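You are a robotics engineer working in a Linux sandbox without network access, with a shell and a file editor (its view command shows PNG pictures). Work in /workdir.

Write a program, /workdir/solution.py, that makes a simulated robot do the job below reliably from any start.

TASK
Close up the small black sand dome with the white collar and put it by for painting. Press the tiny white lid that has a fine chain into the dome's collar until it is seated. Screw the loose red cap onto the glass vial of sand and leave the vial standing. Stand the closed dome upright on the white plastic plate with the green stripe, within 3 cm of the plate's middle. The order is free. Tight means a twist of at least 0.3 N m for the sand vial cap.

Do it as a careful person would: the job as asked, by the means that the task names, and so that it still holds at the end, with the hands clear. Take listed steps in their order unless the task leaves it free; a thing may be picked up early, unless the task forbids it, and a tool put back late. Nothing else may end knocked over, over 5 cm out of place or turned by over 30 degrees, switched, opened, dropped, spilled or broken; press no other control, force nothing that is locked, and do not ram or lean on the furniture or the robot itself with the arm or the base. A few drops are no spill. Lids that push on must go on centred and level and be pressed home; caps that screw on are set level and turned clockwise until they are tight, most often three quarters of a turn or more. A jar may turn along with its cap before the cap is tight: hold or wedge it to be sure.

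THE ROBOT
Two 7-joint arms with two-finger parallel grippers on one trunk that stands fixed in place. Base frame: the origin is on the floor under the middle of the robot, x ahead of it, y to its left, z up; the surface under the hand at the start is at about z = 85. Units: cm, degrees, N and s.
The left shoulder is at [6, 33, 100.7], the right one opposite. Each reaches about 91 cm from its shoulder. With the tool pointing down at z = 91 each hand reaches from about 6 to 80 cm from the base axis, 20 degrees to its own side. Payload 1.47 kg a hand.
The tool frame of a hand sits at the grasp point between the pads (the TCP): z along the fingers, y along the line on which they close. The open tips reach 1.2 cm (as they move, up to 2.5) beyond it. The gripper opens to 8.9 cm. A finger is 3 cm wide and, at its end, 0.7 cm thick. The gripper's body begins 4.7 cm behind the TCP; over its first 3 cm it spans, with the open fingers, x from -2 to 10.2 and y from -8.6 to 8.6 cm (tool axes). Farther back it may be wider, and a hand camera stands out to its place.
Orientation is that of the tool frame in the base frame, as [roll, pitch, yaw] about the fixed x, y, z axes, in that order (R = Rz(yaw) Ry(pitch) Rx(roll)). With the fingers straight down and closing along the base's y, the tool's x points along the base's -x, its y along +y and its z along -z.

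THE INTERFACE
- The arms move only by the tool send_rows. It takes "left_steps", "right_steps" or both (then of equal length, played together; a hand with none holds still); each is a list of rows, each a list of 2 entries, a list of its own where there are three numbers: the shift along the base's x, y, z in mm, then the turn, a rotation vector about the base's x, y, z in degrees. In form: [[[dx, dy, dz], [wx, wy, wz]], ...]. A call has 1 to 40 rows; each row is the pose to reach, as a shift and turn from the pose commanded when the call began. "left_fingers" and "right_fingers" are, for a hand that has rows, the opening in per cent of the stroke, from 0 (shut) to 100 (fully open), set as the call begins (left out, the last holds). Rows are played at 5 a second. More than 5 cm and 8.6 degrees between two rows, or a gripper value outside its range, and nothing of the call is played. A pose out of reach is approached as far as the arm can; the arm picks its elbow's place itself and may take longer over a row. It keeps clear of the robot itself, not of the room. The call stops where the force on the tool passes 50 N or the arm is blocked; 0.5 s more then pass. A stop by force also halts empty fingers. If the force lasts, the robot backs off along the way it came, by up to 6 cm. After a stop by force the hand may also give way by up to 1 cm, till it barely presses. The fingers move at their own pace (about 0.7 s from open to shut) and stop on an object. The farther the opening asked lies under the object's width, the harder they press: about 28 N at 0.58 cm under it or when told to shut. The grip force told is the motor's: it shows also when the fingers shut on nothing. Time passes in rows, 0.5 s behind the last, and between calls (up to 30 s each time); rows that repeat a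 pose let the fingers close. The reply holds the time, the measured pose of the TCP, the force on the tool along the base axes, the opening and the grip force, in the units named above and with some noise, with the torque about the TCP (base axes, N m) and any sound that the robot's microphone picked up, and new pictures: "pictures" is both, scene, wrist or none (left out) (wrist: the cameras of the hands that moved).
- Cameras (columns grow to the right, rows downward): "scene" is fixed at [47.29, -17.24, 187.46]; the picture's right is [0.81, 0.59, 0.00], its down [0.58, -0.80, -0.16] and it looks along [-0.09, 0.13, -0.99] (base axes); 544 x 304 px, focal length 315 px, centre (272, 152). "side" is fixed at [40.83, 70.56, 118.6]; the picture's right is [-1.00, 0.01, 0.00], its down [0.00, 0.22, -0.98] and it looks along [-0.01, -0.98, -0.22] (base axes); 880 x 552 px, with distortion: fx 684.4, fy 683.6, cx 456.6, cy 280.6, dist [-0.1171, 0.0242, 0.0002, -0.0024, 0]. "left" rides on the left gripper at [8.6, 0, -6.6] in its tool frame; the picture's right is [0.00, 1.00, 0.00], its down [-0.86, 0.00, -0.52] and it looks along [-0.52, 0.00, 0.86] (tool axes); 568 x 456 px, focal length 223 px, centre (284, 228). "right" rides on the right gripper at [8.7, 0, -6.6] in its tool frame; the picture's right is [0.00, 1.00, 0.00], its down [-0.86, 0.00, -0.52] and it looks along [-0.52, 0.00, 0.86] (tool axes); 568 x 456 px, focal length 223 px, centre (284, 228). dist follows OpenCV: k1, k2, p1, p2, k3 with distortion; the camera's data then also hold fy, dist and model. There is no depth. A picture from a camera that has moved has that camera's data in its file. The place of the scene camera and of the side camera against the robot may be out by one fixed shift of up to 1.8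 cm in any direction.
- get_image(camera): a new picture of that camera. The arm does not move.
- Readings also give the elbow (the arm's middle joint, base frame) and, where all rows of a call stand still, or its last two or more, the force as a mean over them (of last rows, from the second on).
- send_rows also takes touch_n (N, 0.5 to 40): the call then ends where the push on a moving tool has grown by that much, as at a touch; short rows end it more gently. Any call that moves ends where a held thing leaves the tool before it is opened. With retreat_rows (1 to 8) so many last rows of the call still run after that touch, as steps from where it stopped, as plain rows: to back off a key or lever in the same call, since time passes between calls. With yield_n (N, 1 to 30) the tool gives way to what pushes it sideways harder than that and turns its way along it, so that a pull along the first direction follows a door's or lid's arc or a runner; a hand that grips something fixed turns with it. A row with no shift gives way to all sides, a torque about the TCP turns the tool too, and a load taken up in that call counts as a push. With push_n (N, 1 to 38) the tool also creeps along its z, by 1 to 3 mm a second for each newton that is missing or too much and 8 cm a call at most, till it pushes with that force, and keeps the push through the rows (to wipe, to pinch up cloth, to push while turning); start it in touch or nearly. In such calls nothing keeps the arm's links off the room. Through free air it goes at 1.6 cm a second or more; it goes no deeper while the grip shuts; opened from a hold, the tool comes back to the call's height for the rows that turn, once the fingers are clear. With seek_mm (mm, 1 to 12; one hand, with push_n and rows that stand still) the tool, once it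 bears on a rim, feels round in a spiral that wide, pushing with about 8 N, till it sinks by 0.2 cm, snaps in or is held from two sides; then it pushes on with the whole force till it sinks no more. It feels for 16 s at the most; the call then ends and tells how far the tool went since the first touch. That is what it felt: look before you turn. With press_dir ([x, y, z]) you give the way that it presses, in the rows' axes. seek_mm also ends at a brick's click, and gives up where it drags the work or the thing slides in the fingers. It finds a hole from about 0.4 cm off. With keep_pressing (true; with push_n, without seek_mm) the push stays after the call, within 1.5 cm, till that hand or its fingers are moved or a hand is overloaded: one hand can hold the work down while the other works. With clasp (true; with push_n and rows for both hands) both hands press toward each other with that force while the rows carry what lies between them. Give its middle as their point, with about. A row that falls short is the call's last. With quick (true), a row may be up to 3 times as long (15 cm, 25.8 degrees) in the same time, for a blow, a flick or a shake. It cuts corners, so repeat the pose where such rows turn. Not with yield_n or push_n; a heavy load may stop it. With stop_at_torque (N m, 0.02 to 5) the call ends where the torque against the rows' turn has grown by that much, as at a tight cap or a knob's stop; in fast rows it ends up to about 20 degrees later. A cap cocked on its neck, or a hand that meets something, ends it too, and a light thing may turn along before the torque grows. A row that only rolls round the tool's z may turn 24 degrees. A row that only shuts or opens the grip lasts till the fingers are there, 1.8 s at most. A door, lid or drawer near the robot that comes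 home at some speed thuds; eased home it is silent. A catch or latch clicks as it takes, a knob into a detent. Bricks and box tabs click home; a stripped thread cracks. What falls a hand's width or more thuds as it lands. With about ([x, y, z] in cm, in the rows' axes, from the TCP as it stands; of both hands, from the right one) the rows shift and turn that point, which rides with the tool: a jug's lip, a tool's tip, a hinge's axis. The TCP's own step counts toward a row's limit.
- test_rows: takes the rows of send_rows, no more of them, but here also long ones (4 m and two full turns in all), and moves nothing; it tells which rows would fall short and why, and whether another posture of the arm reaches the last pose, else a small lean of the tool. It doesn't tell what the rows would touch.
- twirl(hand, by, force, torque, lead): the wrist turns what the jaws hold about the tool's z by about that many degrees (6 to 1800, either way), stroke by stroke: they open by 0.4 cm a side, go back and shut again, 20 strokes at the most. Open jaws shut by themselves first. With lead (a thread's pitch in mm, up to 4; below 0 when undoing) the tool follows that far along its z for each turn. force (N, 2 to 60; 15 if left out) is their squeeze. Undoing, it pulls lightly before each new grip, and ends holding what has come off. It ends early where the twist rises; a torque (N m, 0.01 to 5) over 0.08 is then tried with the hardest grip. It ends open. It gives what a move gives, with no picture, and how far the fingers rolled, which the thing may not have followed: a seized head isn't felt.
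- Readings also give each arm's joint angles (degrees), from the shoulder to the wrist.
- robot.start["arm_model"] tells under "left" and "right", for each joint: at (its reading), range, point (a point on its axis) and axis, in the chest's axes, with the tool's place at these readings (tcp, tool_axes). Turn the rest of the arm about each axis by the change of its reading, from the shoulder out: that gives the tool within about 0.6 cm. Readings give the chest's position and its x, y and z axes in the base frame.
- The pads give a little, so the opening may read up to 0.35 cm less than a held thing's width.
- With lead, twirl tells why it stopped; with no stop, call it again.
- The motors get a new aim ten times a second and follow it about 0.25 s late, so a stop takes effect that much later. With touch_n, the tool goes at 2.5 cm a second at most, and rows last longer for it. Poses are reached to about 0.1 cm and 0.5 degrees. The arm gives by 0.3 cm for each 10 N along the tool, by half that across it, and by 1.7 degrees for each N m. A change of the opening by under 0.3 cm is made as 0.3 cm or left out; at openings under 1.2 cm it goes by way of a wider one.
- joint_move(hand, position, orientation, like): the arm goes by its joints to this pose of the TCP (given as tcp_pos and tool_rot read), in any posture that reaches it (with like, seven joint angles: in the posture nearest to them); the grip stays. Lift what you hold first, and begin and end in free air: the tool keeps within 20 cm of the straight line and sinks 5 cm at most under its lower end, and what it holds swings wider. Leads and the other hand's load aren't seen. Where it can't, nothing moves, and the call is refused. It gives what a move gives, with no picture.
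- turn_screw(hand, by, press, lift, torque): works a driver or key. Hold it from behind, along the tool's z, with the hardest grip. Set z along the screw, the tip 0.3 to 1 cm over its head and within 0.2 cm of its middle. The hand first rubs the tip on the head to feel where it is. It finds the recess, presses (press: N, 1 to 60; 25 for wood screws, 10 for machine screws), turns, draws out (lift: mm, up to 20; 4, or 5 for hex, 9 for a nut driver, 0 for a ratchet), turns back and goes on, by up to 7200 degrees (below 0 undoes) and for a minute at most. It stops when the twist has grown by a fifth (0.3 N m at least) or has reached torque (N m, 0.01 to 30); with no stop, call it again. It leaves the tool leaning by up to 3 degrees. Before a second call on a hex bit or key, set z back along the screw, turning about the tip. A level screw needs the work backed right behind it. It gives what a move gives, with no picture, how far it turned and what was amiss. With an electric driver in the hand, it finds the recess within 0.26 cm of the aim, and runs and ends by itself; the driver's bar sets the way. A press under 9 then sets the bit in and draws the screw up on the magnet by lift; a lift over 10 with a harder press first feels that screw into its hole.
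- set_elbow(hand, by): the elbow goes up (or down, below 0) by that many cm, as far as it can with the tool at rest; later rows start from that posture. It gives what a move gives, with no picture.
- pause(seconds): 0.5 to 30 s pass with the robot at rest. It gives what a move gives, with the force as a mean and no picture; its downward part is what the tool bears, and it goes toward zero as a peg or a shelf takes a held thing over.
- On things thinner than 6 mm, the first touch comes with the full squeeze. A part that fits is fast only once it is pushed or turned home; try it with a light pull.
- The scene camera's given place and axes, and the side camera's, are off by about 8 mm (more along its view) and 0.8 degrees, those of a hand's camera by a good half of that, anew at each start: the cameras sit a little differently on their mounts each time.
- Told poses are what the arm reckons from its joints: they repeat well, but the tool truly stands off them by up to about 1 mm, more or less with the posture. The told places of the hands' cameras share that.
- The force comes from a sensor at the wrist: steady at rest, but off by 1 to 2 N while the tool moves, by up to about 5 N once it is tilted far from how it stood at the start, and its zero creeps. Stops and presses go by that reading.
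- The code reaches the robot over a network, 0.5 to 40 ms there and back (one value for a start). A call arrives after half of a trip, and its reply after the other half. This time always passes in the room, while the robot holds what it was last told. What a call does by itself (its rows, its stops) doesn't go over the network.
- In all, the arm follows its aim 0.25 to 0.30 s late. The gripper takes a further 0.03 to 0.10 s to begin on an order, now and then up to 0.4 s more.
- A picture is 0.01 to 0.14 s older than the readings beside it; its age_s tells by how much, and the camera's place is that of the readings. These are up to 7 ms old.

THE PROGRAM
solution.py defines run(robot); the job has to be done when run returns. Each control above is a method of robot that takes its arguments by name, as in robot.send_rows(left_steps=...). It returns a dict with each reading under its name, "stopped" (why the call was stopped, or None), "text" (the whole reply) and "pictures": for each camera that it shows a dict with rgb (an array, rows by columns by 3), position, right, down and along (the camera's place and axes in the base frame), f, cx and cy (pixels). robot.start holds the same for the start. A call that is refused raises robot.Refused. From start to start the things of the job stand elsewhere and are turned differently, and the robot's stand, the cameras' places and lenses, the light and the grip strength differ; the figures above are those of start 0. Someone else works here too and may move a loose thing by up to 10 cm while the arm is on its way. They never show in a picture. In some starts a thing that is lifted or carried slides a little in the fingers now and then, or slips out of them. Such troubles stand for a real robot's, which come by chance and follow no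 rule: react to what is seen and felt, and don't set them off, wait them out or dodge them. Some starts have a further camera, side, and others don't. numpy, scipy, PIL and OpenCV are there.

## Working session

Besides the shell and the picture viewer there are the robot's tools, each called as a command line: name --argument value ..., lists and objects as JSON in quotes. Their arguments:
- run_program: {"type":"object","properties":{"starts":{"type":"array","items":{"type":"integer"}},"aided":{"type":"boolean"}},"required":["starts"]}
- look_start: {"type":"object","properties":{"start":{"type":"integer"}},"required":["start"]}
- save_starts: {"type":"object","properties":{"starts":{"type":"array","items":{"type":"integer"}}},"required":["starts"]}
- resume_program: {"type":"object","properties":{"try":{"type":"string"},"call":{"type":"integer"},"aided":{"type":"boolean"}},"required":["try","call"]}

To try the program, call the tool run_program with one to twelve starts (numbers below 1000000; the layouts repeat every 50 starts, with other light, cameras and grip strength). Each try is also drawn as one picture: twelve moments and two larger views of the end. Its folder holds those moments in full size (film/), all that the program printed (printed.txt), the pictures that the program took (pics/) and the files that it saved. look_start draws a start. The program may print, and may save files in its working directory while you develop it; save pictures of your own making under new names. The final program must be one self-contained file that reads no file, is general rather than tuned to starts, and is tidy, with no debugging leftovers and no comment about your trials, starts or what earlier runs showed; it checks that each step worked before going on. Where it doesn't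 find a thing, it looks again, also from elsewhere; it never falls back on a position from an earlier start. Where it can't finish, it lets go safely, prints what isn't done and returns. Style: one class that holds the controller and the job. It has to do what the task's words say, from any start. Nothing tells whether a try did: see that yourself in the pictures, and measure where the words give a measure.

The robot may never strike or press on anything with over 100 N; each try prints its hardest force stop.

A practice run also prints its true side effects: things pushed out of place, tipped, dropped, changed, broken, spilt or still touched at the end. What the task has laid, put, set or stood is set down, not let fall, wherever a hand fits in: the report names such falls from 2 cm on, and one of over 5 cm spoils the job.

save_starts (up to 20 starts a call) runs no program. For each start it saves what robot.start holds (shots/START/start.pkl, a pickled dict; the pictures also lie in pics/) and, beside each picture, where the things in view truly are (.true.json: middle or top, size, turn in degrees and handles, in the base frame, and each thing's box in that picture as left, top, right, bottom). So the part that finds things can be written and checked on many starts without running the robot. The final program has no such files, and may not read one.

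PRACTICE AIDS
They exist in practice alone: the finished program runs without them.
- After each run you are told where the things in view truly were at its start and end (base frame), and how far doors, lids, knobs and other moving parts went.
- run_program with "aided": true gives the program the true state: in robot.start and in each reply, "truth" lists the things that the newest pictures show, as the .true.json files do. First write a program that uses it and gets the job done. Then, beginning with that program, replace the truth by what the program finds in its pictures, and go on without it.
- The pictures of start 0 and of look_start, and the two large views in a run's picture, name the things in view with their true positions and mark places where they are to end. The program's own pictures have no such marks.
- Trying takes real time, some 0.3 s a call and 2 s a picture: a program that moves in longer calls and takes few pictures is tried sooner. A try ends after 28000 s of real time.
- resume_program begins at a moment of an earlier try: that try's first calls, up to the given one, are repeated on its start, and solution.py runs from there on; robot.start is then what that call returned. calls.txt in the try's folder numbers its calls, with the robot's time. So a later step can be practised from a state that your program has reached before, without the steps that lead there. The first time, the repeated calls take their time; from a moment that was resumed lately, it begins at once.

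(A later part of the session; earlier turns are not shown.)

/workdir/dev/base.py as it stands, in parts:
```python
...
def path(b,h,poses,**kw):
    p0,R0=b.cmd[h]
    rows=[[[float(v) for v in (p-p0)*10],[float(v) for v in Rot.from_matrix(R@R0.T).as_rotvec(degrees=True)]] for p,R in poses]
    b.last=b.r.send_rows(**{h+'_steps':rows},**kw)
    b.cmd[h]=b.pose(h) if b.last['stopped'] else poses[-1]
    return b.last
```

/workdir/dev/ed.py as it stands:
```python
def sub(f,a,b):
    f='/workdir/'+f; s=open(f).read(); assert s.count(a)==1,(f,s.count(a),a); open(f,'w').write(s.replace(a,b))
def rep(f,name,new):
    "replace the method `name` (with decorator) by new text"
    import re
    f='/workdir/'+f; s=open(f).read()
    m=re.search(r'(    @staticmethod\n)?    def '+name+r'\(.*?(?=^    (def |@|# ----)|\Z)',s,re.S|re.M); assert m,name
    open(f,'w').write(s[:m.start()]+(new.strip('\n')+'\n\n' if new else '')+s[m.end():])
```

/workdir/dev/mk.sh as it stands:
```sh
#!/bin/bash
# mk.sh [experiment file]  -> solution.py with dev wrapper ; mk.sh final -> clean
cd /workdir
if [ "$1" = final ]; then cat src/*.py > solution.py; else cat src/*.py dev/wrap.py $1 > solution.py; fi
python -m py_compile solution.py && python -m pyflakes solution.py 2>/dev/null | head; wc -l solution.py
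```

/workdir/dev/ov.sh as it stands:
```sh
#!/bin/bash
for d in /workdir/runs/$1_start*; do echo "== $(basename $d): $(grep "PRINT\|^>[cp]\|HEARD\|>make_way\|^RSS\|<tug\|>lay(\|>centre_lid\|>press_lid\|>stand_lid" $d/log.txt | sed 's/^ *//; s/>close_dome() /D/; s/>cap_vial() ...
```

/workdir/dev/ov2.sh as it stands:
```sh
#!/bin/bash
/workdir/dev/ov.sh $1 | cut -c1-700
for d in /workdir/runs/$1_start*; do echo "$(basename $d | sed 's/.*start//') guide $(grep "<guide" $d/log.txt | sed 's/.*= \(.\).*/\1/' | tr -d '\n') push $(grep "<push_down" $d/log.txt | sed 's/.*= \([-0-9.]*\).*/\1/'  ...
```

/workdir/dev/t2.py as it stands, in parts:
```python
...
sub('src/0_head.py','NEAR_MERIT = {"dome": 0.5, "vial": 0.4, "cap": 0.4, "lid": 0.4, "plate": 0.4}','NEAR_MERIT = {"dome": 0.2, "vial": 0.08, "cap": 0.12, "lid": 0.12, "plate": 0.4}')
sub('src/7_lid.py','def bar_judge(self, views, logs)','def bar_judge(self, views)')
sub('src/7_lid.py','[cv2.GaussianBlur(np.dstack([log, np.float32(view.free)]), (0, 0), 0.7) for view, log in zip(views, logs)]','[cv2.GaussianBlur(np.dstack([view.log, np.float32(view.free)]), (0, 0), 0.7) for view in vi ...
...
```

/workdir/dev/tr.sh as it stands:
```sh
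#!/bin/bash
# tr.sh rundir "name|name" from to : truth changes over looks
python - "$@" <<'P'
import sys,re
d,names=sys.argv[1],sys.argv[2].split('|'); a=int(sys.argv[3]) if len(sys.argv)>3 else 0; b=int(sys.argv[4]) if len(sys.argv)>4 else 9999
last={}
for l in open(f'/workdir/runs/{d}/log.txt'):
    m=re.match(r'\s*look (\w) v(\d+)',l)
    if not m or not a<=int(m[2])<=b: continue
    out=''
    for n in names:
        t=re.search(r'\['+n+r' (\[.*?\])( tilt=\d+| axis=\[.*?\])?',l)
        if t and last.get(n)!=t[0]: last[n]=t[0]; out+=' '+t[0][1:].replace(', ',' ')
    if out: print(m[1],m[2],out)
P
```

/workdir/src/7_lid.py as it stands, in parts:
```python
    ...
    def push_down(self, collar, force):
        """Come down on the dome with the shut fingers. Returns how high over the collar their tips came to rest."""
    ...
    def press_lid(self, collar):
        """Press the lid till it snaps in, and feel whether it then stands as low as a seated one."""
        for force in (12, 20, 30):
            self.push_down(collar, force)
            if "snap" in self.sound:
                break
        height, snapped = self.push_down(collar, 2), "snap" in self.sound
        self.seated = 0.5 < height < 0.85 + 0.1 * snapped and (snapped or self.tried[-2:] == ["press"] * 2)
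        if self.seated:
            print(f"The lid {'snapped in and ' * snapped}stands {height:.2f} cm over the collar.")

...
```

```bash
cd /workdir; python - <<'E'
import sys; sys.path.insert(0,'dev')
from ed import *
sub('src/7_lid.py','''        """Press the lid till it snaps in, and feel whether it then stands as low as a seated one."""
        for force in (12, 20, 30):
            self.push_down(collar, force)
            if "snap" in self.sound:
                break
''','''        """Press the lid till it snaps in, unless it is cocked, and feel whether it stands as low as a seated one."""
        for force in (12, 20, 30):
            if self.push_down(collar, force) > 1 or "snap" in self.sound:
                break
''')
E
awk 'length>120{print FILENAME": "length}' src/*.py; dev/mk.sh; cat src/3_relief.py src/3b_room.py src/4_find.py
```

```text
1447 solution.py
    # ---- the relief of the table ----

    def sweep(self, views, deep):
        """Give each view the height of what its pixels show, by trying level planes against the other views."""
        rows, columns = views[0].grey.shape
        marks, nearness = [], np.append(np.arange(0.995, 1.09, 0.005), 1.09 * 1.012 ** np.arange(75))
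        if deep:
            nearness = np.append(np.arange(0.26, 0.97, 0.02), nearness)
        for view in views:
            soft = cv2.GaussianBlur(view.log, (0, 0), 0.7)
            grey = soft.mean(2)
            marks.append(np.dstack([0.5 * self.grain(grey), 2 * (grey - np.median(grey[view.free > 0])),
                                    4 * (soft[..., 0] - soft[..., 2]), 9 * (1 - view.free)]).astype(np.float32))
        for view, own in zip(views, marks):
            room = self.camera(view)[0][2] - self.table
            levels = self.table + room * (1 - 1 / nearness)
            best, view.heights = np.full((2, rows, columns), 1.3, np.float32)
            view.heights[:] = np.nan
            for z in levels:
                first, second = np.full((2, rows, columns), 3, np.float32)
                back = np.linalg.inv(self.plane(view, z))
                for other, theirs in zip(views, marks):
                    if other is not view:
                        moved = cv2.warpPerspective(theirs, self.plane(other, z) @ back, (columns, rows),
                                                    flags=cv2.INTER_LINEAR | cv2.WARP_INVERSE_MAP, borderValue=[9] * 4)
                        cost = cv2.blur(np.minimum(cv2.transform(cv2.absdiff(moved, own), np.ones((1, 4))), 2), (7, 7))
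                        first, second = np.minimum(first, cost), np.minimum(second, np.maximum(first, cost))
                cost = (first + second) / 2 + 0.04 * (z > self.table + 1.8) + 0.02 * (z < self.table - 0.5)
                better = (cost < best) & (view.free > 0)
                best[better], view.heights[better] = cost[better], z
            view.heights = cv2.medianBlur(np.nan_to_num(view.heights), 5)
            view.heights[view.heights == 0] = np.nan

    def fuse(self, views, low, high, growth):
        """Redraw the relief between two corners, wherever enough swept views see it; it may rise by so much."""
        first, last = (np.clip(self.cell(corner), 0, self.relief.shape) for corner in (low, high))
        window = np.s_[first[0]:last[0], first[1]:last[1]]
        grid = (AREA[0] + first * CELL, CELL, tuple(last - first))
        relief, sure = np.zeros(grid[2], np.float32), np.zeros(grid[2], bool)
        ceiling = ndimage.maximum_filter(self.relief[window], 5) + growth
        for height in np.arange(0, 19, 0.15):
            z = self.table + height
            below = z - np.array([self.flatten(view, view.heights, z, grid, np.nan, cv2.INTER_NEAREST)
                                  for view in views])
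            slack = 0.2 + 0.03 * height
            hits, free = (abs(below) < slack).sum(0), (below > slack).sum(0)
            solid = (hits >= 2 + (height > 12)) & (hits > 2 * free) & ((free == 0) | (height < 6) | (hits >= 4))
            solid &= height < ceiling
            relief[solid] = height - np.where(abs(below) < slack, below, 0).sum(0)[solid] / hits[solid]
            sure |= solid
        self.relief[window][sure] = relief[sure]

    @staticmethod
    def cell(point):
        return np.round((np.asarray(point)[..., :2] - AREA[0]) / CELL).astype(int)

    def round_about(self, name, margin):
        """The cells that a thing covers where it was last seen."""
        spots = AREA[0] + np.stack(np.indices(self.relief.shape), axis=-1) * CELL
        return np.linalg.norm(spots - self.places[name][:2], axis=2) < THINGS[name].width / 2 + margin

    def note(self, name, pose):
        """Keep where a thing is now, and clear the relief where it was."""
        if name in self.places:
            self.relief[self.round_about(name, 0.7)] = 0
        self.places[name] = pose
        self.map_room()

    def map_room(self, without=(), floor=0.0):
        """Work out, level by level, how far each cell is from whatever stands there, but for some things."""
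        relief = cv2.morphologyEx(self.relief, cv2.MORPH_OPEN, np.ones((2, 2), np.uint8))
        relief = cv2.morphologyEx(relief, cv2.MORPH_CLOSE, np.ones((5, 5), np.uint8))
        patches, _ = ndimage.label(relief > 1.5)
        relief[(patches > 0) & (np.bincount(patches.ravel())[patches] < 45)] = 0
        for name in self.places:
            relief[self.round_about(name, 0.7)] = 0
        for name in self.places.keys() - set(without) - {held.name for held in self.held.values() if held}:
            relief = np.maximum(relief, self.round_about(name, 0.1) * THINGS[name].height)
        self.room = []
        for height in np.arange(0, 22, RISE):
            solid = np.uint8(relief > max(height - RISE, floor + 0.4))
            self.room.append(np.minimum(cv2.distanceTransform(1 - solid, cv2.DIST_L2, 5), 50)
                             - cv2.distanceTransform(solid, cv2.DIST_L2, 3).clip(0, 50))
        self.room = np.array(self.room) * np.float32(CELL)

    @staticmethod
    def skin(boxes):
        """Points over the faces of boxes."""
        points = []
        for box in boxes:
            pitch = 0.35 if np.ptp(box, axis=1).prod() < 25 else 0.9
            block = np.stack(np.meshgrid(*[np.linspace(*span, int(np.ptp(span) / pitch) + 2) for span in box]), axis=-1)
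            face = np.ones(block.shape[:3], bool)
            face[1:-1, 1:-1, 1:-1] = False
            points.append(block[face])
        return np.vstack(points)

    def leeway(self, points):
        """How far each point is, sideways, from the nearest obstacle."""
        index = np.column_stack([(points[:, 2] - self.table) / RISE, (points[:, :2] - AREA[0]) / CELL])
        return ndimage.map_coordinates(self.room, index.T, order=1, mode="nearest")

    def clearance(self, hand, skin, place, angles):
        """The least leeway of the gripper and of the underside of what it holds."""
        points, held = skin @ attitude(angles).T, self.held[hand]
        if held:
            thing = THINGS[held.name]
            under = heading(np.arange(0, 360, 20)) * thing.width / 2 - thing.hang * UP
            points = np.vstack([points, attitude(angles) @ held.spot + under])
        return self.leeway(points + place).min()

    def choose(self, hand, gap, options, way=UP):
        """Of grasps (place, angles, cost) that are come at from this way, the best in reach, with its whole cost."""
        skin, rated = self.skin(gripper_boxes(gap)), []
        for place, angles, cost in options:
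            if self.reaches(hand, place, angles):
                axes = attitude(angles)
                back = -unit(axes[:, 2] * [1, 1, 0]) if way is None else way
                leeway = np.min([self.leeway(skin @ axes.T + place + back * far) for far in (0, 1, 2.5, 5)], axis=0)
                cost += (np.clip(0.6 - leeway, 0, 1.2) ** 2).sum()
                cost += 12 * sum(np.linalg.norm(place - at) < 2 and abs(angles - how).max() < 4
                                 for at, how in self.misses)
                rated.append((place, angles, cost))
        place, angles, cost = min(rated, key=lambda option: option[2], default=(None, None, np.inf))
        self.chosen = [(place, angles)] if rated else []
        return place, angles, cost

    def route(self, hand, start, goal, z, bend, step):
        """Poses up to z, across and down. The tool swings round only while it hangs down, and stays in reach."""
        ends = [np.concatenate([end[:2], [max(end[2], z)], end[3:]]) for end in (start, goal)]
        between = [part * ends[1] + (1 - part) * ends[0] for part in (0.3, 0.7)]
        for pose, end in zip(between, ends):
            pose[:3] += bend * heading(np.degrees(np.arctan2(*(goal - start)[1::-1])) + 90)
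            if abs(goal[3] - start[3]) > 65:
                pose[3:] = end[3], *np.clip(end[4:], -20, 20)
        corners = [start, ends[0], *between, ends[1], goal]
        way = np.vstack([self.line(*pair, step) for pair in itertools.pairwise(corners)])
        for pose in way[:-1]:
            too_far = max(0, -self.spare_reach(hand, pose[:3], pose[3:]))
            pose[:3] += too_far * heading(SIDE[hand] * self.inward(hand, pose))
        return way

    def travel(self, hand, place, angles, gap=None):
        """Go to a pose through free air, no higher than need be; a load goes round things rather than over them."""
        gap, bends, step = (None, (0, 6, -6, 12, -12), 2.0) if self.held[hand] else (gap, (0,), 3.5)
        skin = self.skin(gripper_boxes(max(self.gap(hand), gap or 0)))
        start, goal = np.concatenate(self.aim[hand]), np.concatenate([place, angles])
        for z, bend in itertools.product(np.arange(min(start[2], goal[2], self.table + 28), self.table + 29), bends):
            level = [pose for pose in self.route(hand, start, goal, z, bend, 1.5) if pose[2] > z - 0.01]
            room = [self.clearance(hand, skin, pose[:3] - UP, pose[3:]) for pose in level]
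            if min(room) > min(1.5, room[0] - 0.1, room[-1] - 0.1) > 0 and (not bend or np.min(level, axis=0)[0] > 33):
                break
        else:
            bend = 0
        self.follow(hand, self.route(hand, start, goal, z, bend, step), gap)
        if abs(self.state[hand + "_joint angles"][2]) > 40:
            self.state = self.robot.set_elbow(hand=hand, by=25)

    # ---- finding the things ----

    def likeness(self, view, stuff):
        """How much each pixel looks like this stuff, from 0 to 1."""
        def ramp(values, no, yes):
            return np.clip((values - no) / (yes - no), 0, 1)

        if stuff == "plate or dome":
            return np.max([self.likeness(view, part) for part in ("white", "green", "black")], axis=0)
        red, green, blue = cv2.split(view.log)
        wood = (view.free > 0) & (red - blue > 0.3)
        warm, light = red - blue - np.median((red - blue)[wood]) + 0.58, view.grey - np.median(view.grey[wood])
        if stuff == "black":
            return ramp(light, -0.5, -1.3)
        if stuff == "red":
            return ramp(red - green, 0.3, 0.65)
        if stuff == "green":
            return ramp(green - red, 0.0, 0.08) * ramp(green - blue, 0.08, 0.2)
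        if stuff == "wood":
            return ramp(abs(warm - 0.58), 0.25, 0.12) * ramp(abs(light), 0.5, 0.25)
        white = ramp(abs(warm), 0.5, 0.15) * ramp(light, -0.7, -0.1)
        if stuff == "white":
            return white
        if stuff == "small white":
            height = np.nan_to_num(view.heights) - np.float32(self.table)
            return white * ramp(height, 0.7, 1.1) * ramp(height, 2.6, 2.1)
        around = [cv2.medianBlur(np.uint8(np.clip(image * 80 + 128, 0, 255)), 71) / np.float32(80) - 1.6
                  for image in (light, warm)]
        return (ramp(np.maximum((around[0] - light) / 0.3, (around[1] - warm) / 0.15), 0.15, 1)
                * ramp(light, -1.3, -0.9) * ramp(warm, 0.1, 0.25) * ramp(red - green, 0.45, 0.3))

    def section(self, views, stuff, height):
        """How much the views agree that this stuff fills each cell at this height."""
        grid = (AREA[0], CELL, self.relief.shape)
        seen = np.sort([self.flatten(view, np.where(view.free, self.likeness(view, stuff), np.float32(np.nan)),
                                     self.table + height, grid, np.nan) for view in views], axis=0)
        count = (~np.isnan(seen)).sum(0)
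        half = np.maximum((count + 1) // 2, 1)
        lower = np.where(np.arange(len(views))[:, None, None] < half, seen, 0).sum(0) / half
        return np.float32(np.where(count >= 2, lower, 0))

    @staticmethod
    def band(image, inner, outer):
        """The mean over a ring round each cell."""
        reach = np.arange(-int(outer / CELL), int(outer / CELL) + 1) * CELL
        radius = np.hypot(*np.meshgrid(reach, reach))
        ring = np.float32((radius >= inner) & (radius <= outer))
        return cv2.filter2D(image, -1, ring / ring.sum())

    @staticmethod
    def oblong(image):
        """How much the image stands out, round each cell, in the shape of the plate."""
        spots = (np.stack(np.indices((85, 85)), axis=-1) - 42) * CELL
        found = []
        for angle in range(0, 180, 6):
            beyond = (abs(spots @ heading([angle, angle + 90])[:, :2].T) - PLATE / 2).max(2)
            inside, outside = np.float32(beyond < 0), np.float32((beyond > 0) & (beyond < 1))
            found.append(cv2.filter2D(image, -1, inside / inside.sum() - outside / outside.sum()))
        return np.max(found, axis=0)

    def spot(self, views, name):
        """Places where the thing may be, with their merit, the best first."""
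        def blob(stuff, height, inner, outer):
            cut = self.section(views, stuff, height)
            return self.band(cut, 0, inner) - self.band(cut, outer, outer * 1.4)

        if name == "dome":
            collar = self.band(self.section(views, "white", 4.4), 0.6, 0.9)
            merit = 1.5 * np.minimum(blob("black", 2.0, 2.0, 2.9), collar)
        elif name == "cap":
            merit = blob("red", 0.8, 1.2, 1.9)
        elif name == "vial":
            sand = sum(blob("sand", height, 1.3, 2.0) for height in (1, 3, 5)) / 3
            merit = np.maximum(sand, blob("red", 6.9, 1.2, 1.9))
        elif name == "plate":
            stripe = self.band(self.section(views, "green", 0.4), 0, 5)
            merit = self.oblong(self.section(views, "plate or dome", 0.4)) * np.minimum(0.4 + 40 * stripe, 1)
        else:
            merit = np.maximum(blob("small white", 1.0, 0.5, 1.1), blob("small white", 1.4, 0.5, 1.1))
        peaks = np.argwhere((merit == ndimage.maximum_filter(merit, 15)) & (merit > 0.15))
        return sorted(((merit[tuple(peak)], AREA[0] + peak * CELL) for peak in peaks), key=lambda found: -found[0])
```

run_program --starts '[173,174,175,176,177,178,179,200]' --aided true

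```text
start 173: the program ran to its end; ended at 664 s after 283 calls; force stops 0; side effects: none; picture: runs/089_start173/film.png
truly, at the start (base frame, cm): sand dome middle [36.7, 10.9, 87.2], turned 145.0 degrees; sand vial middle [51.9, -27.5, 88.3], turned 21.0 degrees; styrene plate middle [37.0, -11.6, 85.2], turned 8.0 degrees; sand vial cap middle [51.0, -18.0, 85.5], turned -90.0 degrees; pin vice middle [56.7, -10.3, 85.4], turned 84.0 degrees; fine paint brush middle [59.9, -22.3, 85.3], turned 82.0 degrees; brass wire offcut middle [56.0, 1.5, 85.2], turned -88.0 degrees; soft dusting brush middle [64.5, -24.0, 85.5], turned 96.0 degrees; sanding block middle [61.0, -40.0, 86.5], turned -82.0 degrees; ruled memo pad middle [64.7, 18.5, 85.2], turned -128.0 degrees; steam dome middle [69.4, 15.6, 89.4], turned -124.0 degrees; red marking pen middle [63.7, 27.6, 85.3], turned 136.0 degrees; engine black jar lid middle [70.0, -13.0, 88.8], turned -90.0 degrees; lid chain toggle middle [66.9, 20.4, 85.6], turned to -9.2 degrees (shut 0.0, open 110.0)
truly, at the end (base frame, cm): sand dome middle [36.9, -11.5, 87.5], turned 142.0 degrees; sand vial middle [51.7, -27.6, 88.3], turned 21.0 degrees; styrene plate middle [37.0, -11.6, 85.2], turned 8.0 degrees; sand vial cap middle [51.7, -27.6, 91.4], turned -84.0 degrees; chained dome lid middle [36.9, -11.5, 89.5], turned -117.0 degrees; needle file middle [56.7, 38.5, 85.1], turned -86.0 degrees; lid chain toggle middle [36.8, -11.7, 86.5], turned to 0.2 degrees (shut 0.0, open 110.0); sanding block middle [61.0, -40.0, 86.5], turned -82.0 degrees; silicone lid mould middle [63.0, 40.0, 86.6], turned -90.0 degrees; fine paint brush middle [59.9, -22.3, 85.3], turned 82.0 degrees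; red marking pen middle [63.7, 27.6, 85.3], turned 136.0 degrees
truly, parts that move: lid chain toggle turns from 0 (shut) to 110 (open) degrees: -9.2 at the start, -27.2 to 16.5 on the way, 0.2 at the end; parts box lid turns from 0 (shut) to 105 (open) degrees: -0 at the start, -0 to -0 on the way, -0 at the end; locomotive bell turns from 0 (shut) to 50 (open) degrees: 0 at the start, 0 to 0 on the way, 0 at the end; smokebox door turns from 0 (shut) to 100 (open) degrees: 0 at the start, 0 to 0 on the way, 0 at the end; first driving wheels turns from 0 (shut) to 360 (open) degrees: -0 at the start, -0 to -0 on the way, -0 at the end; first lid chain link turns from 0 (shut) to 110 (open) degrees: -48 at the start, -66.3 to -48 on the way, -48 at the end; second lid chain link turns from 0 (shut) to 110 (open) degrees: -0 at the start, -0 to -0 on the way, 0 at the end; third lid chain link turns from 0 (shut) to 110 (open) degrees: -0 at the start, -1.8 to -0 on the way, 0 at the end
The lid snapped in and stands 0.66 cm over the collar.
The cap holds against a twist of 0.38 N m.
The dome stands 0.1 cm from the plate's middle.
All done.

start 174: the program ran to its end; ended at 759 s after 336 calls; force stops 0; side effects: none; picture: runs/089_start174/film.png
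truly, at the start (base frame, cm): sand dome middle [48.0, 8.1, 87.2], turned 169.0 degrees; sand vial middle [31.6, 8.1, 88.3], turned 35.0 degrees; styrene plate middle [48.0, -24.0, 85.2], turned 117.0 degrees; sand vial cap middle [51.0, -13.0, 85.5], turned -90.0 degrees; pin vice middle [56.7, -5.3, 85.4], turned 84.0 degrees; fine paint brush middle [59.9, -17.3, 85.3], turned 82.0 degrees; soft dusting brush middle [64.5, -19.0, 85.5], turned 96.0 degrees; sanding block middle [61.0, -35.0, 86.5], turned -82.0 degrees; engine black jar lid middle [70.0, -8.0, 88.8], turned -90.0 degrees; engine black paint jar middle [70.0, -8.0, 87.0], turned -90.0 degrees; ruled memo pad middle [64.7, 23.5, 85.2], turned -128.0 degrees
truly, at the end (base frame, cm): sand dome middle [48.0, -24.1, 87.5], turned 168.0 degrees; sand vial middle [31.5, 8.0, 88.3], turned 34.0 degrees; styrene plate middle [48.0, -24.0, 85.2], turned 117.0 degrees; chained dome lid middle [48.0, -24.1, 89.5], turned -86.0 degrees; needle file middle [56.7, 43.5, 85.1], turned -86.0 degrees; sand vial cap middle [31.5, 8.0, 91.4], turned -87.0 degrees; sanding block middle [61.0, -35.0, 86.5], turned -82.0 degrees; lid blank middle [58.0, 54.0, 85.5], turned -90.0 degrees; silicone lid mould middle [63.0, 45.0, 86.6], turned -90.0 degrees; red marking pen middle [63.7, 32.6, 85.3], turned 136.0 degrees; lid blank middle [59.5, 58.5, 85.5], turned -90.0 degrees; bench rag middle [64.3, -52.3, 85.1], its own corners [[56.7, -44.6, 85.1], [57.8, -60.4, 85.2], [71.5, -59.7, 85.1], [70.4, -44.0, 85.1]], 100% lying open; raw lid casting middle [58.0, 63.5, 85.7], turned -90.0 degrees; fine paint brush middle [59.9, -17.3, 85.3], turned 82.0 degrees
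truly, parts that move: locomotive bell turns from 0 (shut) to 50 (open) degrees: 0 at the start, 0 to 0 on the way, 0 at the end; smokebox door turns from 0 (shut) to 100 (open) degrees: 0 at the start, 0 to 0 on the way, 0 at the end; parts box lid turns from 0 (shut) to 105 (open) degrees: -0 at the start, -0 to -0 on the way, -0 at the end; lid chain toggle turns from 0 (shut) to 110 (open) degrees: -9.2 at the start, -10.3 to 57 on the way, 8.2 at the end; first lid chain link turns from 0 (shut) to 110 (open) degrees: -46.8 at the start, -56.2 to -28.9 on the way, -47.1 at the end; third lid chain link turns from 0 (shut) to 110 (open) degrees: -0 at the start, -0 to 99.2 on the way, 64.1 at the end
The lid snapped in and stands 0.68 cm over the collar.
The cap holds against a twist of 0.38 N m.
The dome stands 0.0 cm from the plate's middle.
All done.

start 175: the program ran to its end; ended at 726 s after 309 calls; force stops 0; side effects: none; picture: runs/089_start175/film.png
truly, at the start (base frame, cm): sand dome middle [46.4, 2.1, 87.2], turned -80.0 degrees; sand vial middle [47.6, 13.3, 88.3], turned -93.0 degrees; styrene plate middle [34.7, -28.1, 85.2], turned 5.0 degrees; sand vial cap middle [51.0, -23.0, 85.5], turned -90.0 degrees; pin vice middle [56.7, -15.3, 85.4], turned 84.0 degrees; brass wire offcut middle [56.0, -3.5, 85.2], turned -88.0 degrees; fine paint brush middle [59.9, -27.3, 85.3], turned 82.0 degrees; soft dusting brush middle [64.5, -29.0, 85.5], turned 96.0 degrees; engine black jar lid middle [70.0, -18.0, 88.8], turned -90.0 degrees; engine black paint jar middle [70.0, -18.0, 87.0], turned -90.0 degrees; ruled memo pad middle [64.7, 13.5, 85.2], turned -128.0 degrees; steam dome middle [69.4, 10.6, 89.4],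 turned -124.0 degrees; needle file middle [56.7, 33.5, 85.1], turned -86.0 degrees; red marking pen middle [63.7, 22.6, 85.3], turned 136.0 degrees; lid chain toggle middle [66.9, 15.4, 85.6], turned to -9.2 degrees (shut 0.0, open 110.0); glue cap middle [72.2, 18.7, 92.0], turned -78.0 degrees
truly, at the end (base frame, cm): sand dome middle [34.8, -27.9, 87.5], turned -53.0 degrees; sand vial middle [47.7, 13.3, 88.3], turned -93.0 degrees; styrene plate middle [34.7, -28.1, 85.2], turned 5.0 degrees; chained dome lid middle [34.9, -28.0, 89.5], turned -111.0 degrees; lid chain toggle middle [34.7, -28.1, 86.5], turned to 0.3 degrees (shut 0.0, open 110.0); sand vial cap middle [47.7, 13.3, 91.4], turned -70.0 degrees; needle file middle [56.7, 33.5, 85.1], turned -86.0 degrees; sanding block middle [61.0, -45.0, 86.5], turned -82.0 degrees; fine paint brush middle [59.9, -27.3, 85.3], turned 82.0 degrees; silicone lid mould middle [63.0, 35.0, 86.6], turned -90.0 degrees; soft dusting brush middle [64.5, -29.0, 85.5], turned 96.0 degrees; pin vice middle [56.7, -15.3, 85.4], turned 84.0 degrees
truly, parts that move: lid chain toggle turns from 0 (shut) to 110 (open) degrees: -9.2 at the start, -13.6 to 28.6 on the way, 0.3 at the end; parts box lid turns from 0 (shut) to 105 (open) degrees: -0 at the start, -0 to -0 on the way, -0 at the end; smokebox door turns from 0 (shut) to 100 (open) degrees: 0 at the start, 0 to 0 on the way, 0 at the end; leading wheels turns from 0 (shut) to 360 (open) degrees: -0 at the start, -0 to -0 on the way, -0 at the end; first driving wheels turns from 0 (shut) to 360 (open) degrees: -0 at the start, -0 to -0 on the way, -0 at the end; first lid chain link turns from 0 (shut) to 110 (open) degrees: -48.9 at the start, -49.3 to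 -48.7 on the way, -48.7 at the end
The lid snapped in and stands 0.69 cm over the collar.
The cap holds against a twist of 0.38 N m.
The dome stands 0.1 cm from the plate's middle.
All done.

start 176: the program ran to its end; ended at 727 s after 327 calls; force stops 0; side effects: none; picture: runs/089_start176/film.png
truly, at the start (base frame, cm): sand dome middle [34.3, -0.4, 87.2], turned 158.0 degrees; sand vial middle [31.6, 10.3, 88.3], turned 170.0 degrees; styrene plate middle [34.1, -23.0, 85.2], turned -140.0 degrees; sand vial cap middle [46.0, -18.0, 85.5], turned -90.0 degrees; pin vice middle [51.7, -10.3, 85.4], turned 84.0 degrees; brass wire offcut middle [51.0, 1.5, 85.2], turned -88.0 degrees; fine paint brush middle [55.0, -22.3, 85.3], turned 82.0 degrees; steam dome middle [64.4, 15.6, 89.4], turned -124.0 degrees; ruled memo pad middle [59.7, 18.5, 85.2], turned -128.0 degrees; red marking pen middle [58.7, 27.6, 85.3], turned 136.0 degrees; engine black jar lid middle [65.0, -13.0, 88.8], turned -90.0 degrees; lid chain toggle middle [61.9, 20.5, 85.6], turned to -9.2 degrees (shut 0.0, open 110.0); glue cap middle [67.2, 23.7, 92.0], turned -78.0 degrees; needle file middle [51.7, 38.5, 85.1], turned -86.0 degrees; chained dome lid middle [63.6, 21.3, 86.0], turned 19.0 degrees; soft dusting brush middle [59.5, -24.0, 85.5], turned 96.0 degrees
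truly, at the end (base frame, cm): sand dome middle [34.3, -23.0, 87.5], turned 164.0 degrees; sand vial middle [31.6, 10.3, 88.3], turned 170.0 degrees; styrene plate middle [34.1, -23.0, 85.2], turned -140.0 degrees; chained dome lid middle [34.2, -23.0, 89.5], turned -115.0 degrees; lid chain toggle middle [34.0, -23.1, 86.6], turned to -110.0 degrees (shut 0.0, open 110.0); needle file middle [51.7, 38.5, 85.1], turned -86.0 degrees; sanding block middle [56.0, -40.0, 86.5], turned -82.0 degrees; sand vial cap middle [31.6, 10.3, 91.4], turned -83.0 degrees; silicone lid mould middle [58.0, 40.0, 86.6], turned -90.0 degrees; fine paint brush middle [55.0, -22.3, 85.3], turned 82.0 degrees; part-a bottle cap middle [66.5, 50.0, 95.8], turned -80.0 degrees; red marking pen middle [58.7, 27.6, 85.3], turned 136.0 degrees; soft dusting brush middle [59.5, -24.0, 85.5], turned 96.0 degrees; bench rag middle [59.3, -57.2, 85.1], its own corners [[51.7, -49.6, 85.1], [52.8, -65.3, 85.2], [66.6, -64.7, 85.1], [65.4, -49.0, 85.1]], 100% lying open; part-a resin bottle middle [66.5, 50.0, 90.6], turned -80.0 degrees; part-b bottle cap middle [68.0, 56.5, 95.8], turned -80.0 degrees
truly, parts that move: lid chain toggle turns from 0 (shut) to 110 (open) degrees: -9.2 at the start, -110 to 10.6 on the way, -110 at the end; parts box lid turns from 0 (shut) to 105 (open) degrees: -0 at the start, -0 to -0 on the way, -0 at the end; locomotive bell turns from 0 (shut) to 50 (open) degrees: 0 at the start, 0 to 0 on the way, 0 at the end; smokebox door turns from 0 (shut) to 100 (open) degrees: 0 at the start, 0 to 0 on the way, 0 at the end; first driving wheels turns from 0 (shut) to 360 (open) degrees: -0 at the start, -0 to -0 on the way, -0 at the end; leading wheels turns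 from 0 (shut) to 360 (open) degrees: -0 at the start, -0 to -0 on the way, -0 at the end; second lid chain link turns from 0 (shut) to 110 (open) degrees: 0 at the start, -0.5 to 0.1 on the way, 0 at the end; first lid chain link turns from 0 (shut) to 110 (open) degrees: -48.3 at the start, -48.7 to -40.9 on the way, -48.7 at the end
The lid snapped in and stands 0.67 cm over the collar.
The cap holds against a twist of 0.39 N m.
The dome stands 0.0 cm from the plate's middle.
All done.

start 177: the program ran to its end; ended at 658 s after 274 calls; force stops 0; side effects: none; picture: runs/089_start177/film.png
truly, at the start (base frame, cm): sand dome middle [51.5, -11.8, 87.2], turned 143.0 degrees; sand vial middle [57.3, 8.0, 88.3], turned -102.0 degrees; styrene plate middle [40.8, -7.1, 85.2], turned 173.0 degrees; sand vial cap middle [56.0, -23.0, 85.5], turned -90.0 degrees; brass wire offcut middle [61.0, -3.5, 85.2], turned -88.0 degrees; pin vice middle [61.7, -15.3, 85.4], turned 84.0 degrees; needle file middle [61.7, 33.5, 85.1], turned -86.0 degrees; ruled memo pad middle [69.7, 13.5, 85.2], turned -128.0 degrees; red marking pen middle [68.7, 22.6, 85.3], turned 136.0 degrees; fine paint brush middle [64.9, -27.4, 85.3], turned 82.0 degrees; steam dome middle [74.4, 10.6, 89.4], turned -124.0 degrees; chained dome lid middle [73.6, 16.3, 86.0], turned 19.0 degrees; small parts bag middle [72.4, 21.4, 85.2]; glue cap middle [77.2, 18.7, 92.0], turned -78.0 degrees
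truly, at the end (base frame, cm): sand dome middle [40.9, -7.2, 87.5], turned 150.0 degrees; sand vial middle [57.3, 8.0, 88.3], turned -102.0 degrees; styrene plate middle [40.8, -7.1, 85.2], turned 173.0 degrees; chained dome lid middle [40.8, -7.1, 89.5], turned -108.0 degrees; needle file middle [61.7, 33.5, 85.1], turned -86.0 degrees; lid blank middle [63.0, 44.0, 85.5], turned -90.0 degrees; sanding block middle [66.0, -45.0, 86.5], turned -82.0 degrees; lid blank middle [64.5, 48.5, 85.5], turned -90.0 degrees; raw lid casting middle [63.0, 53.5, 85.7], turned -90.0 degrees; fine paint brush middle [64.9, -27.4, 85.3], turned 82.0 degrees
truly, parts that move: lid chain toggle turns from 0 (shut) to 110 (open) degrees: -9.2 at the start, -9.8 to 35.8 on the way, -0.1 at the end; leading wheels turns from 0 (shut) to 360 (open) degrees: -0 at the start, -0 to -0 on the way, -0 at the end; smokebox door turns from 0 (shut) to 100 (open) degrees: 0 at the start, 0 to 0 on the way, 0 at the end; parts box lid turns from 0 (shut) to 105 (open) degrees: -0 at the start, -0 to -0 on the way, -0 at the end
The lid snapped in and stands 0.64 cm over the collar.
The cap holds against a twist of 0.38 N m.
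The dome stands 0.0 cm from the plate's middle.
All done.

start 178: the program ran to its end; ended at 672 s after 279 calls; force stops 0; side effects: none; picture: runs/089_start178/film.png
truly, at the start (base frame, cm): sand dome middle [45.0, 8.0, 87.2], turned 62.0 degrees; sand vial middle [39.6, -17.9, 88.3], turned 61.0 degrees; styrene plate middle [35.8, 8.7, 85.2], turned -108.0 degrees; sand vial cap middle [51.0, -13.0, 85.5], turned -90.0 degrees; pin vice middle [56.7, -5.3, 85.4], turned 84.0 degrees; fine paint brush middle [59.9, -17.3, 85.3], turned 82.0 degrees; brass wire offcut middle [56.0, 6.5, 85.2], turned -88.0 degrees; soft dusting brush middle [64.5, -19.0, 85.5], turned 96.0 degrees; sanding block middle [61.0, -35.0, 86.5], turned -82.0 degrees; engine black jar lid middle [70.0, -8.0, 88.8], turned -90.0 degrees; ruled memo pad middle [64.7, 23.5, 85.2], turned -128.0 degrees; steam dome middle [69.4, 20.6, 89.4], turned -124.0 degrees; engine black paint jar middle [70.0, -8.0, 87.0], turned -90.0 degrees; lid chain toggle middle [66.9, 25.4, 85.6], turned to -9.2 degrees (shut 0.0, open 110.0); red marking pen middle [63.7, 32.6, 85.3], turned 136.0 degrees; chained dome lid middle [68.6, 26.3, 86.0], turned 19.0 degrees
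truly, at the end (base frame, cm): sand dome middle [35.8, 8.6, 87.5], turned 70.0 degrees; sand vial middle [39.5, -17.9, 88.3], turned 62.0 degrees; styrene plate middle [35.8, 8.7, 85.2], turned -108.0 degrees; sand vial cap middle [39.5, -17.9, 91.4], turned -94.0 degrees; needle file middle [56.7, 43.5, 85.1], turned -86.0 degrees; chained dome lid middle [35.8, 8.7, 89.5], turned -121.0 degrees; sanding block middle [61.0, -35.0, 86.5], turned -82.0 degrees; silicone lid mould middle [63.0, 45.0, 86.6], turned -90.0 degrees; lid chain toggle middle [35.6, 8.5, 86.6], turned to -44.9 degrees (shut 0.0, open 110.0); red marking pen middle [63.7, 32.6, 85.3], turned 136.0 degrees; bench rag middle [64.3, -52.3, 85.1], its own corners [[56.7, -44.6, 85.1], [57.8, -60.4, 85.2], [71.5, -59.7, 85.1], [70.4, -44.0, 85.1]], 100% lying open; fine paint brush middle [59.9, -17.3, 85.3], turned 82.0 degrees
truly, parts that move: lid chain toggle turns from 0 (shut) to 110 (open) degrees: -9.2 at the start, -44.9 to 5.8 on the way, -44.9 at the end; locomotive bell turns from 0 (shut) to 50 (open) degrees: 0 at the start, 0 to 0 on the way, 0 at the end; smokebox door turns from 0 (shut) to 100 (open) degrees: 0 at the start, 0 to 0 on the way, 0 at the end; parts box lid turns from 0 (shut) to 105 (open) degrees: -0 at the start, -0 to -0 on the way, -0 at the end; bench lamp switch turns from -24 (shut) to 24 (open) degrees: 24 at the start, 24 to 24 on the way, 24 at the end
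The lid snapped in and stands 0.67 cm over the collar.
The cap holds against a twist of 0.38 N m.
The dome stands 0.0 cm from the plate's middle.
All done.

start 179: the program ran to its end; ended at 1014 s after 433 calls; force stops 0; side effects: none; picture: runs/089_start179/film.png
truly, at the start (base frame, cm): sand dome middle [56.2, 11.1, 87.2], turned 106.0 degrees; sand vial middle [48.4, -20.7, 88.3], turned -62.0 degrees; styrene plate middle [42.5, 11.6, 85.2], turned -81.0 degrees; sand vial cap middle [56.0, -13.0, 85.5], turned -90.0 degrees; pin vice middle [61.7, -5.3, 85.4], turned 84.0 degrees; brass wire offcut middle [61.0, 6.5, 85.2], turned -88.0 degrees; fine paint brush middle [64.9, -17.4, 85.3], turned 82.0 degrees; soft dusting brush middle [69.5, -19.0, 85.5], turned 96.0 degrees
truly, at the end (base frame, cm): sand dome middle [42.4, 11.3, 87.5], turned 109.0 degrees; sand vial middle [48.3, -20.8, 88.3], turned -62.0 degrees; styrene plate middle [42.6, 11.6, 85.2], turned -81.0 degrees; sand vial cap middle [48.3, -20.8, 91.4], turned -49.0 degrees; chained dome lid middle [42.4, 11.4, 89.5], turned -108.0 degrees; lid chain toggle middle [42.3, 11.2, 86.5], turned to -0.1 degrees (shut 0.0, open 110.0); needle file middle [61.7, 43.5, 85.1], turned -86.0 degrees; sanding block middle [66.0, -35.0, 86.5], turned -82.0 degrees
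truly, parts that move: lid chain toggle turns from 0 (shut) to 110 (open) degrees: -9.2 at the start, -110 to 31.2 on the way, -0.1 at the end; locomotive bell turns from 0 (shut) to 50 (open) degrees: 0 at the start, 0 to 0 on the way, 0 at the end; smokebox door turns from 0 (shut) to 100 (open) degrees: 0 at the start, 0 to 0 on the way, 0 at the end; parts box lid turns from 0 (shut) to 105 (open) degrees: -0 at the start, -0 to -0 on the way, -0 at the end; first lid chain link turns from 0 (shut) to 110 (open) degrees: -41.6 at the start, -44.6 to -2.5 on the way, -41.5 at the end; second lid chain link turns from 0 (shut) to 110 (open) degrees: 0 at the start, 0 to 0 on the way, -0 at the end; third lid chain link turns from 0 (shut) to 110 (open) degrees: -0 at the start, -0 to -0 on the way, 0 at the end; fifth lid chain link turns from 0 (shut) to 110 (open) degrees: -0 at the start, -0 to 0.1 on the way, -0 at the end
The lid snapped in and stands 0.62 cm over the collar.
The cap holds against a twist of 0.38 N m.
The dome stands 0.3 cm from the plate's middle.
All done.

start 200: the program ran to its end; ended at 669 s after 287 calls; force stops 0; side effects: none; picture: runs/089_start200/film.png
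truly, at the start (base frame, cm): sand dome middle [36.9, 5.0, 87.2], turned -89.0 degrees; sand vial middle [33.6, -18.5, 88.3], turned 174.0 degrees; styrene plate middle [45.9, -35.5, 85.2], turned 99.0 degrees; sand vial cap middle [51.0, -23.0, 85.5], turned -90.0 degrees; ruled memo pad middle [64.7, 13.5, 85.2], turned -128.0 degrees; steam dome middle [69.4, 10.6, 89.4], turned -124.0 degrees; pin vice middle [56.7, -15.3, 85.4], turned 84.0 degrees; red marking pen middle [63.7, 22.6, 85.3], turned 136.0 degrees; glue cap middle [72.2, 18.7, 92.0], turned -78.0 degrees; needle file middle [56.7, 33.5, 85.1], turned -86.0 degrees; fine paint brush middle [60.0, -27.3, 85.3], turned 82.0 degrees; small parts bag middle [67.4, 21.4, 85.2]
truly, at the end (base frame, cm): sand dome middle [46.1, -35.4, 87.5], turned -120.0 degrees; sand vial middle [33.7, -18.5, 88.3], turned 173.0 degrees; styrene plate middle [45.9, -35.5, 85.2], turned 99.0 degrees; chained dome lid middle [46.1, -35.4, 89.5], turned -115.0 degrees; sand vial cap middle [33.7, -18.5, 91.4], turned -84.0 degrees; needle file middle [56.7, 33.5, 85.1], turned -86.0 degrees; lid blank middle [58.0, 44.0, 85.5], turned -90.0 degrees; sanding block middle [61.0, -45.0, 86.5], turned -82.0 degrees; lid blank middle [59.5, 48.5, 85.5], turned -90.0 degrees; raw lid casting middle [58.0, 53.5, 85.7], turned -90.0 degrees; fine paint brush middle [60.0, -27.3, 85.3], turned 82.0 degrees; silicone lid mould middle [63.0, 35.0, 86.6], turned -90.0 degrees; raw lid casting middle [59.5, 57.5, 85.7], turned -90.0 degrees; part-a bottle cap middle [71.5, 45.0, 95.8], turned -80.0 degrees; soft dusting brush middle [64.5, -29.0, 85.5], turned 96.0 degrees; pin vice middle [56.7, -15.3, 85.4], turned 84.0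 degrees
truly, parts that move: parts box lid turns from 0 (shut) to 105 (open) degrees: -0 at the start, -0 to -0 on the way, -0 at the end; smokebox door turns from 0 (shut) to 100 (open) degrees: 0 at the start, 0 to 0 on the way, 0 at the end; locomotive bell turns from 0 (shut) to 50 (open) degrees: 0 at the start, 0 to 0 on the way, 0 at the end; lid chain toggle turns from 0 (shut) to 110 (open) degrees: -9.2 at the start, -41 to 14.1 on the way, -41 at the end; first lid chain link turns from 0 (shut) to 110 (open) degrees: -39.9 at the start, -42.6 to -39.9 on the way, -40.1 at the end
The lid snapped in and stands 0.66 cm over the collar.
The cap holds against a twist of 0.38 N m.
The dome stands 0.1 cm from the plate's middle.
All done.
```

```bash
cd /workdir; dev/ov2.sh 089
```

```text
== 089_start173: D#28 tugT stand D#92 centre D#119 press HEARD snap The lid snapped in and stands 0.66 cm over the collar. D#135 V#144 The cap holds against a twist of 0.38 N m. V#215 P#221 lay#263 P#267 The dome stands 0.1 cm from the plate's middle. All done. RSS 302 CPU 77.626037805 
== 089_start174: D#25 tugF tugT stand D#124 centre D#152 press HEARD snap The lid snapped in and stands 0.68 cm over the collar. D#168 V#176 The cap holds against a twist of 0.38 N m. V#264 P#273 lay#317 P#321 The dome stands 0.0 cm from the plate's middle. All done. RSS 298 CPU 85.623467645 
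== 089_start175: D#26 !the dome is not where it was D#47 tugT stand D#114 centre D#141 press HEARD snap The lid snapped in and stands 0.69 cm over the collar. D#157 V#165 The cap holds against a twist of 0.38 N m. V#240 P#246 lay#286 P#290 The dome stands 0.1 cm from the plate's middle. All done. RSS 299 CPU 81.521325847 
== 089_start176: D#26 tugF tugT stand D#117 centre D#144 press HEARD snap The lid snapped in and stands 0.67 cm over the collar. D#160 V#168 The cap holds against a twist of 0.39 N m. V#259 P#268 lay#308 P#312 The dome stands 0.0 cm from the plate's middle. All done. RSS 300 CPU 81.544468533 
== 089_start177: D#27 tugT stand D#86 centre D#114 press HEARD snap The lid snapped in and stands 0.64 cm over the collar. D#130 V#138 The cap holds against a twist of 0.38 N m. V#210 P#216 lay#252 P#256 The dome stands 0.0 cm from the plate's middle. All done. RSS 297 CPU 74.779365894 
== 089_start178: D#27 tugT stand D#91 centre D#118 press HEARD snap The lid snapped in and stands 0.67 cm over the collar. D#134 V#142 The cap holds against a twist of 0.38 N m. V#214 P#220 lay#260 P#264 The dome stands 0.0 cm from the plate's middle. All done. RSS 299 CPU 82.063544031 
== 089_start179: D#27 tugF tugF tugT stand D#140 centre D#187 press HEARD snap The lid snapped in and stands 0.62 cm over the collar. D#203 V#211 HEARD thud !(right hand): LEFT V#240 lay#263 lay#283 lay#300 The cap holds against a twist of 0.38 N m. V#369 P#375 lay#413 P#417 The dome stands 0.3 cm from the plate's middle. All done. RSS 299 CPU 87.880385579 
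== 089_start200: D#24 tugT stand D#94 centre D#121 press HEARD snap The lid snapped in and stands 0.66 cm over the collar. D#137 V#145 The cap holds against a twist of 0.38 N m. V#218 P#224 lay#267 P#271 The dome stands 0.1 cm from the plate's middle. All done. RSS 297 CPU 77.227016545 
173 guide T push -0.05 0.88 0.66  rim 89.34  T 85.0 lid [36.9 -11.5 89.5] tilt=1 cap [51.7 -27.6 91.4] tilt=0
174 guide T push -0.07 0.67 0.68  rim 89.32  T 84.99 lid [48.0 -24.1 89.5] tilt=1 cap [31.5 8.0 91.4] tilt=0
175 guide T push -0.01 0.68 0.69  rim 89.43  T 85.11 lid [34.9 -28.0 89.5] tilt=1 cap [47.7 13.3 91.4] tilt=0
176 guide T push -0.06 0.67 0.67  rim 89.32  T 84.98 lid [34.2 -23.0 89.5] tilt=1 cap [31.6 10.3 91.4] tilt=0
177 guide T push 0.03 0.64 0.64  rim 89.37  T 85.04 lid [40.8 -7.1 89.5] tilt=1 cap [57.3 8.0 91.4] tilt=0
178 guide T push -0.03 0.63 0.67  rim 89.36  T 85.05 lid [35.8 8.7 89.5] tilt=0 cap [39.5 -17.9 91.4] tilt=0
179 guide FFT push -0.11 0.62 0.62  rim 89.36  T 85.02 lid [42.4 11.4 89.5] tilt=0 cap [48.3 -20.8 91.4] tilt=0
200 guide T push -0.07 0.64 0.66  rim 89.33  T 84.99 lid [46.1 -35.4 89.5] tilt=1 cap [33.7 -18.5 91.4] tilt=0
```

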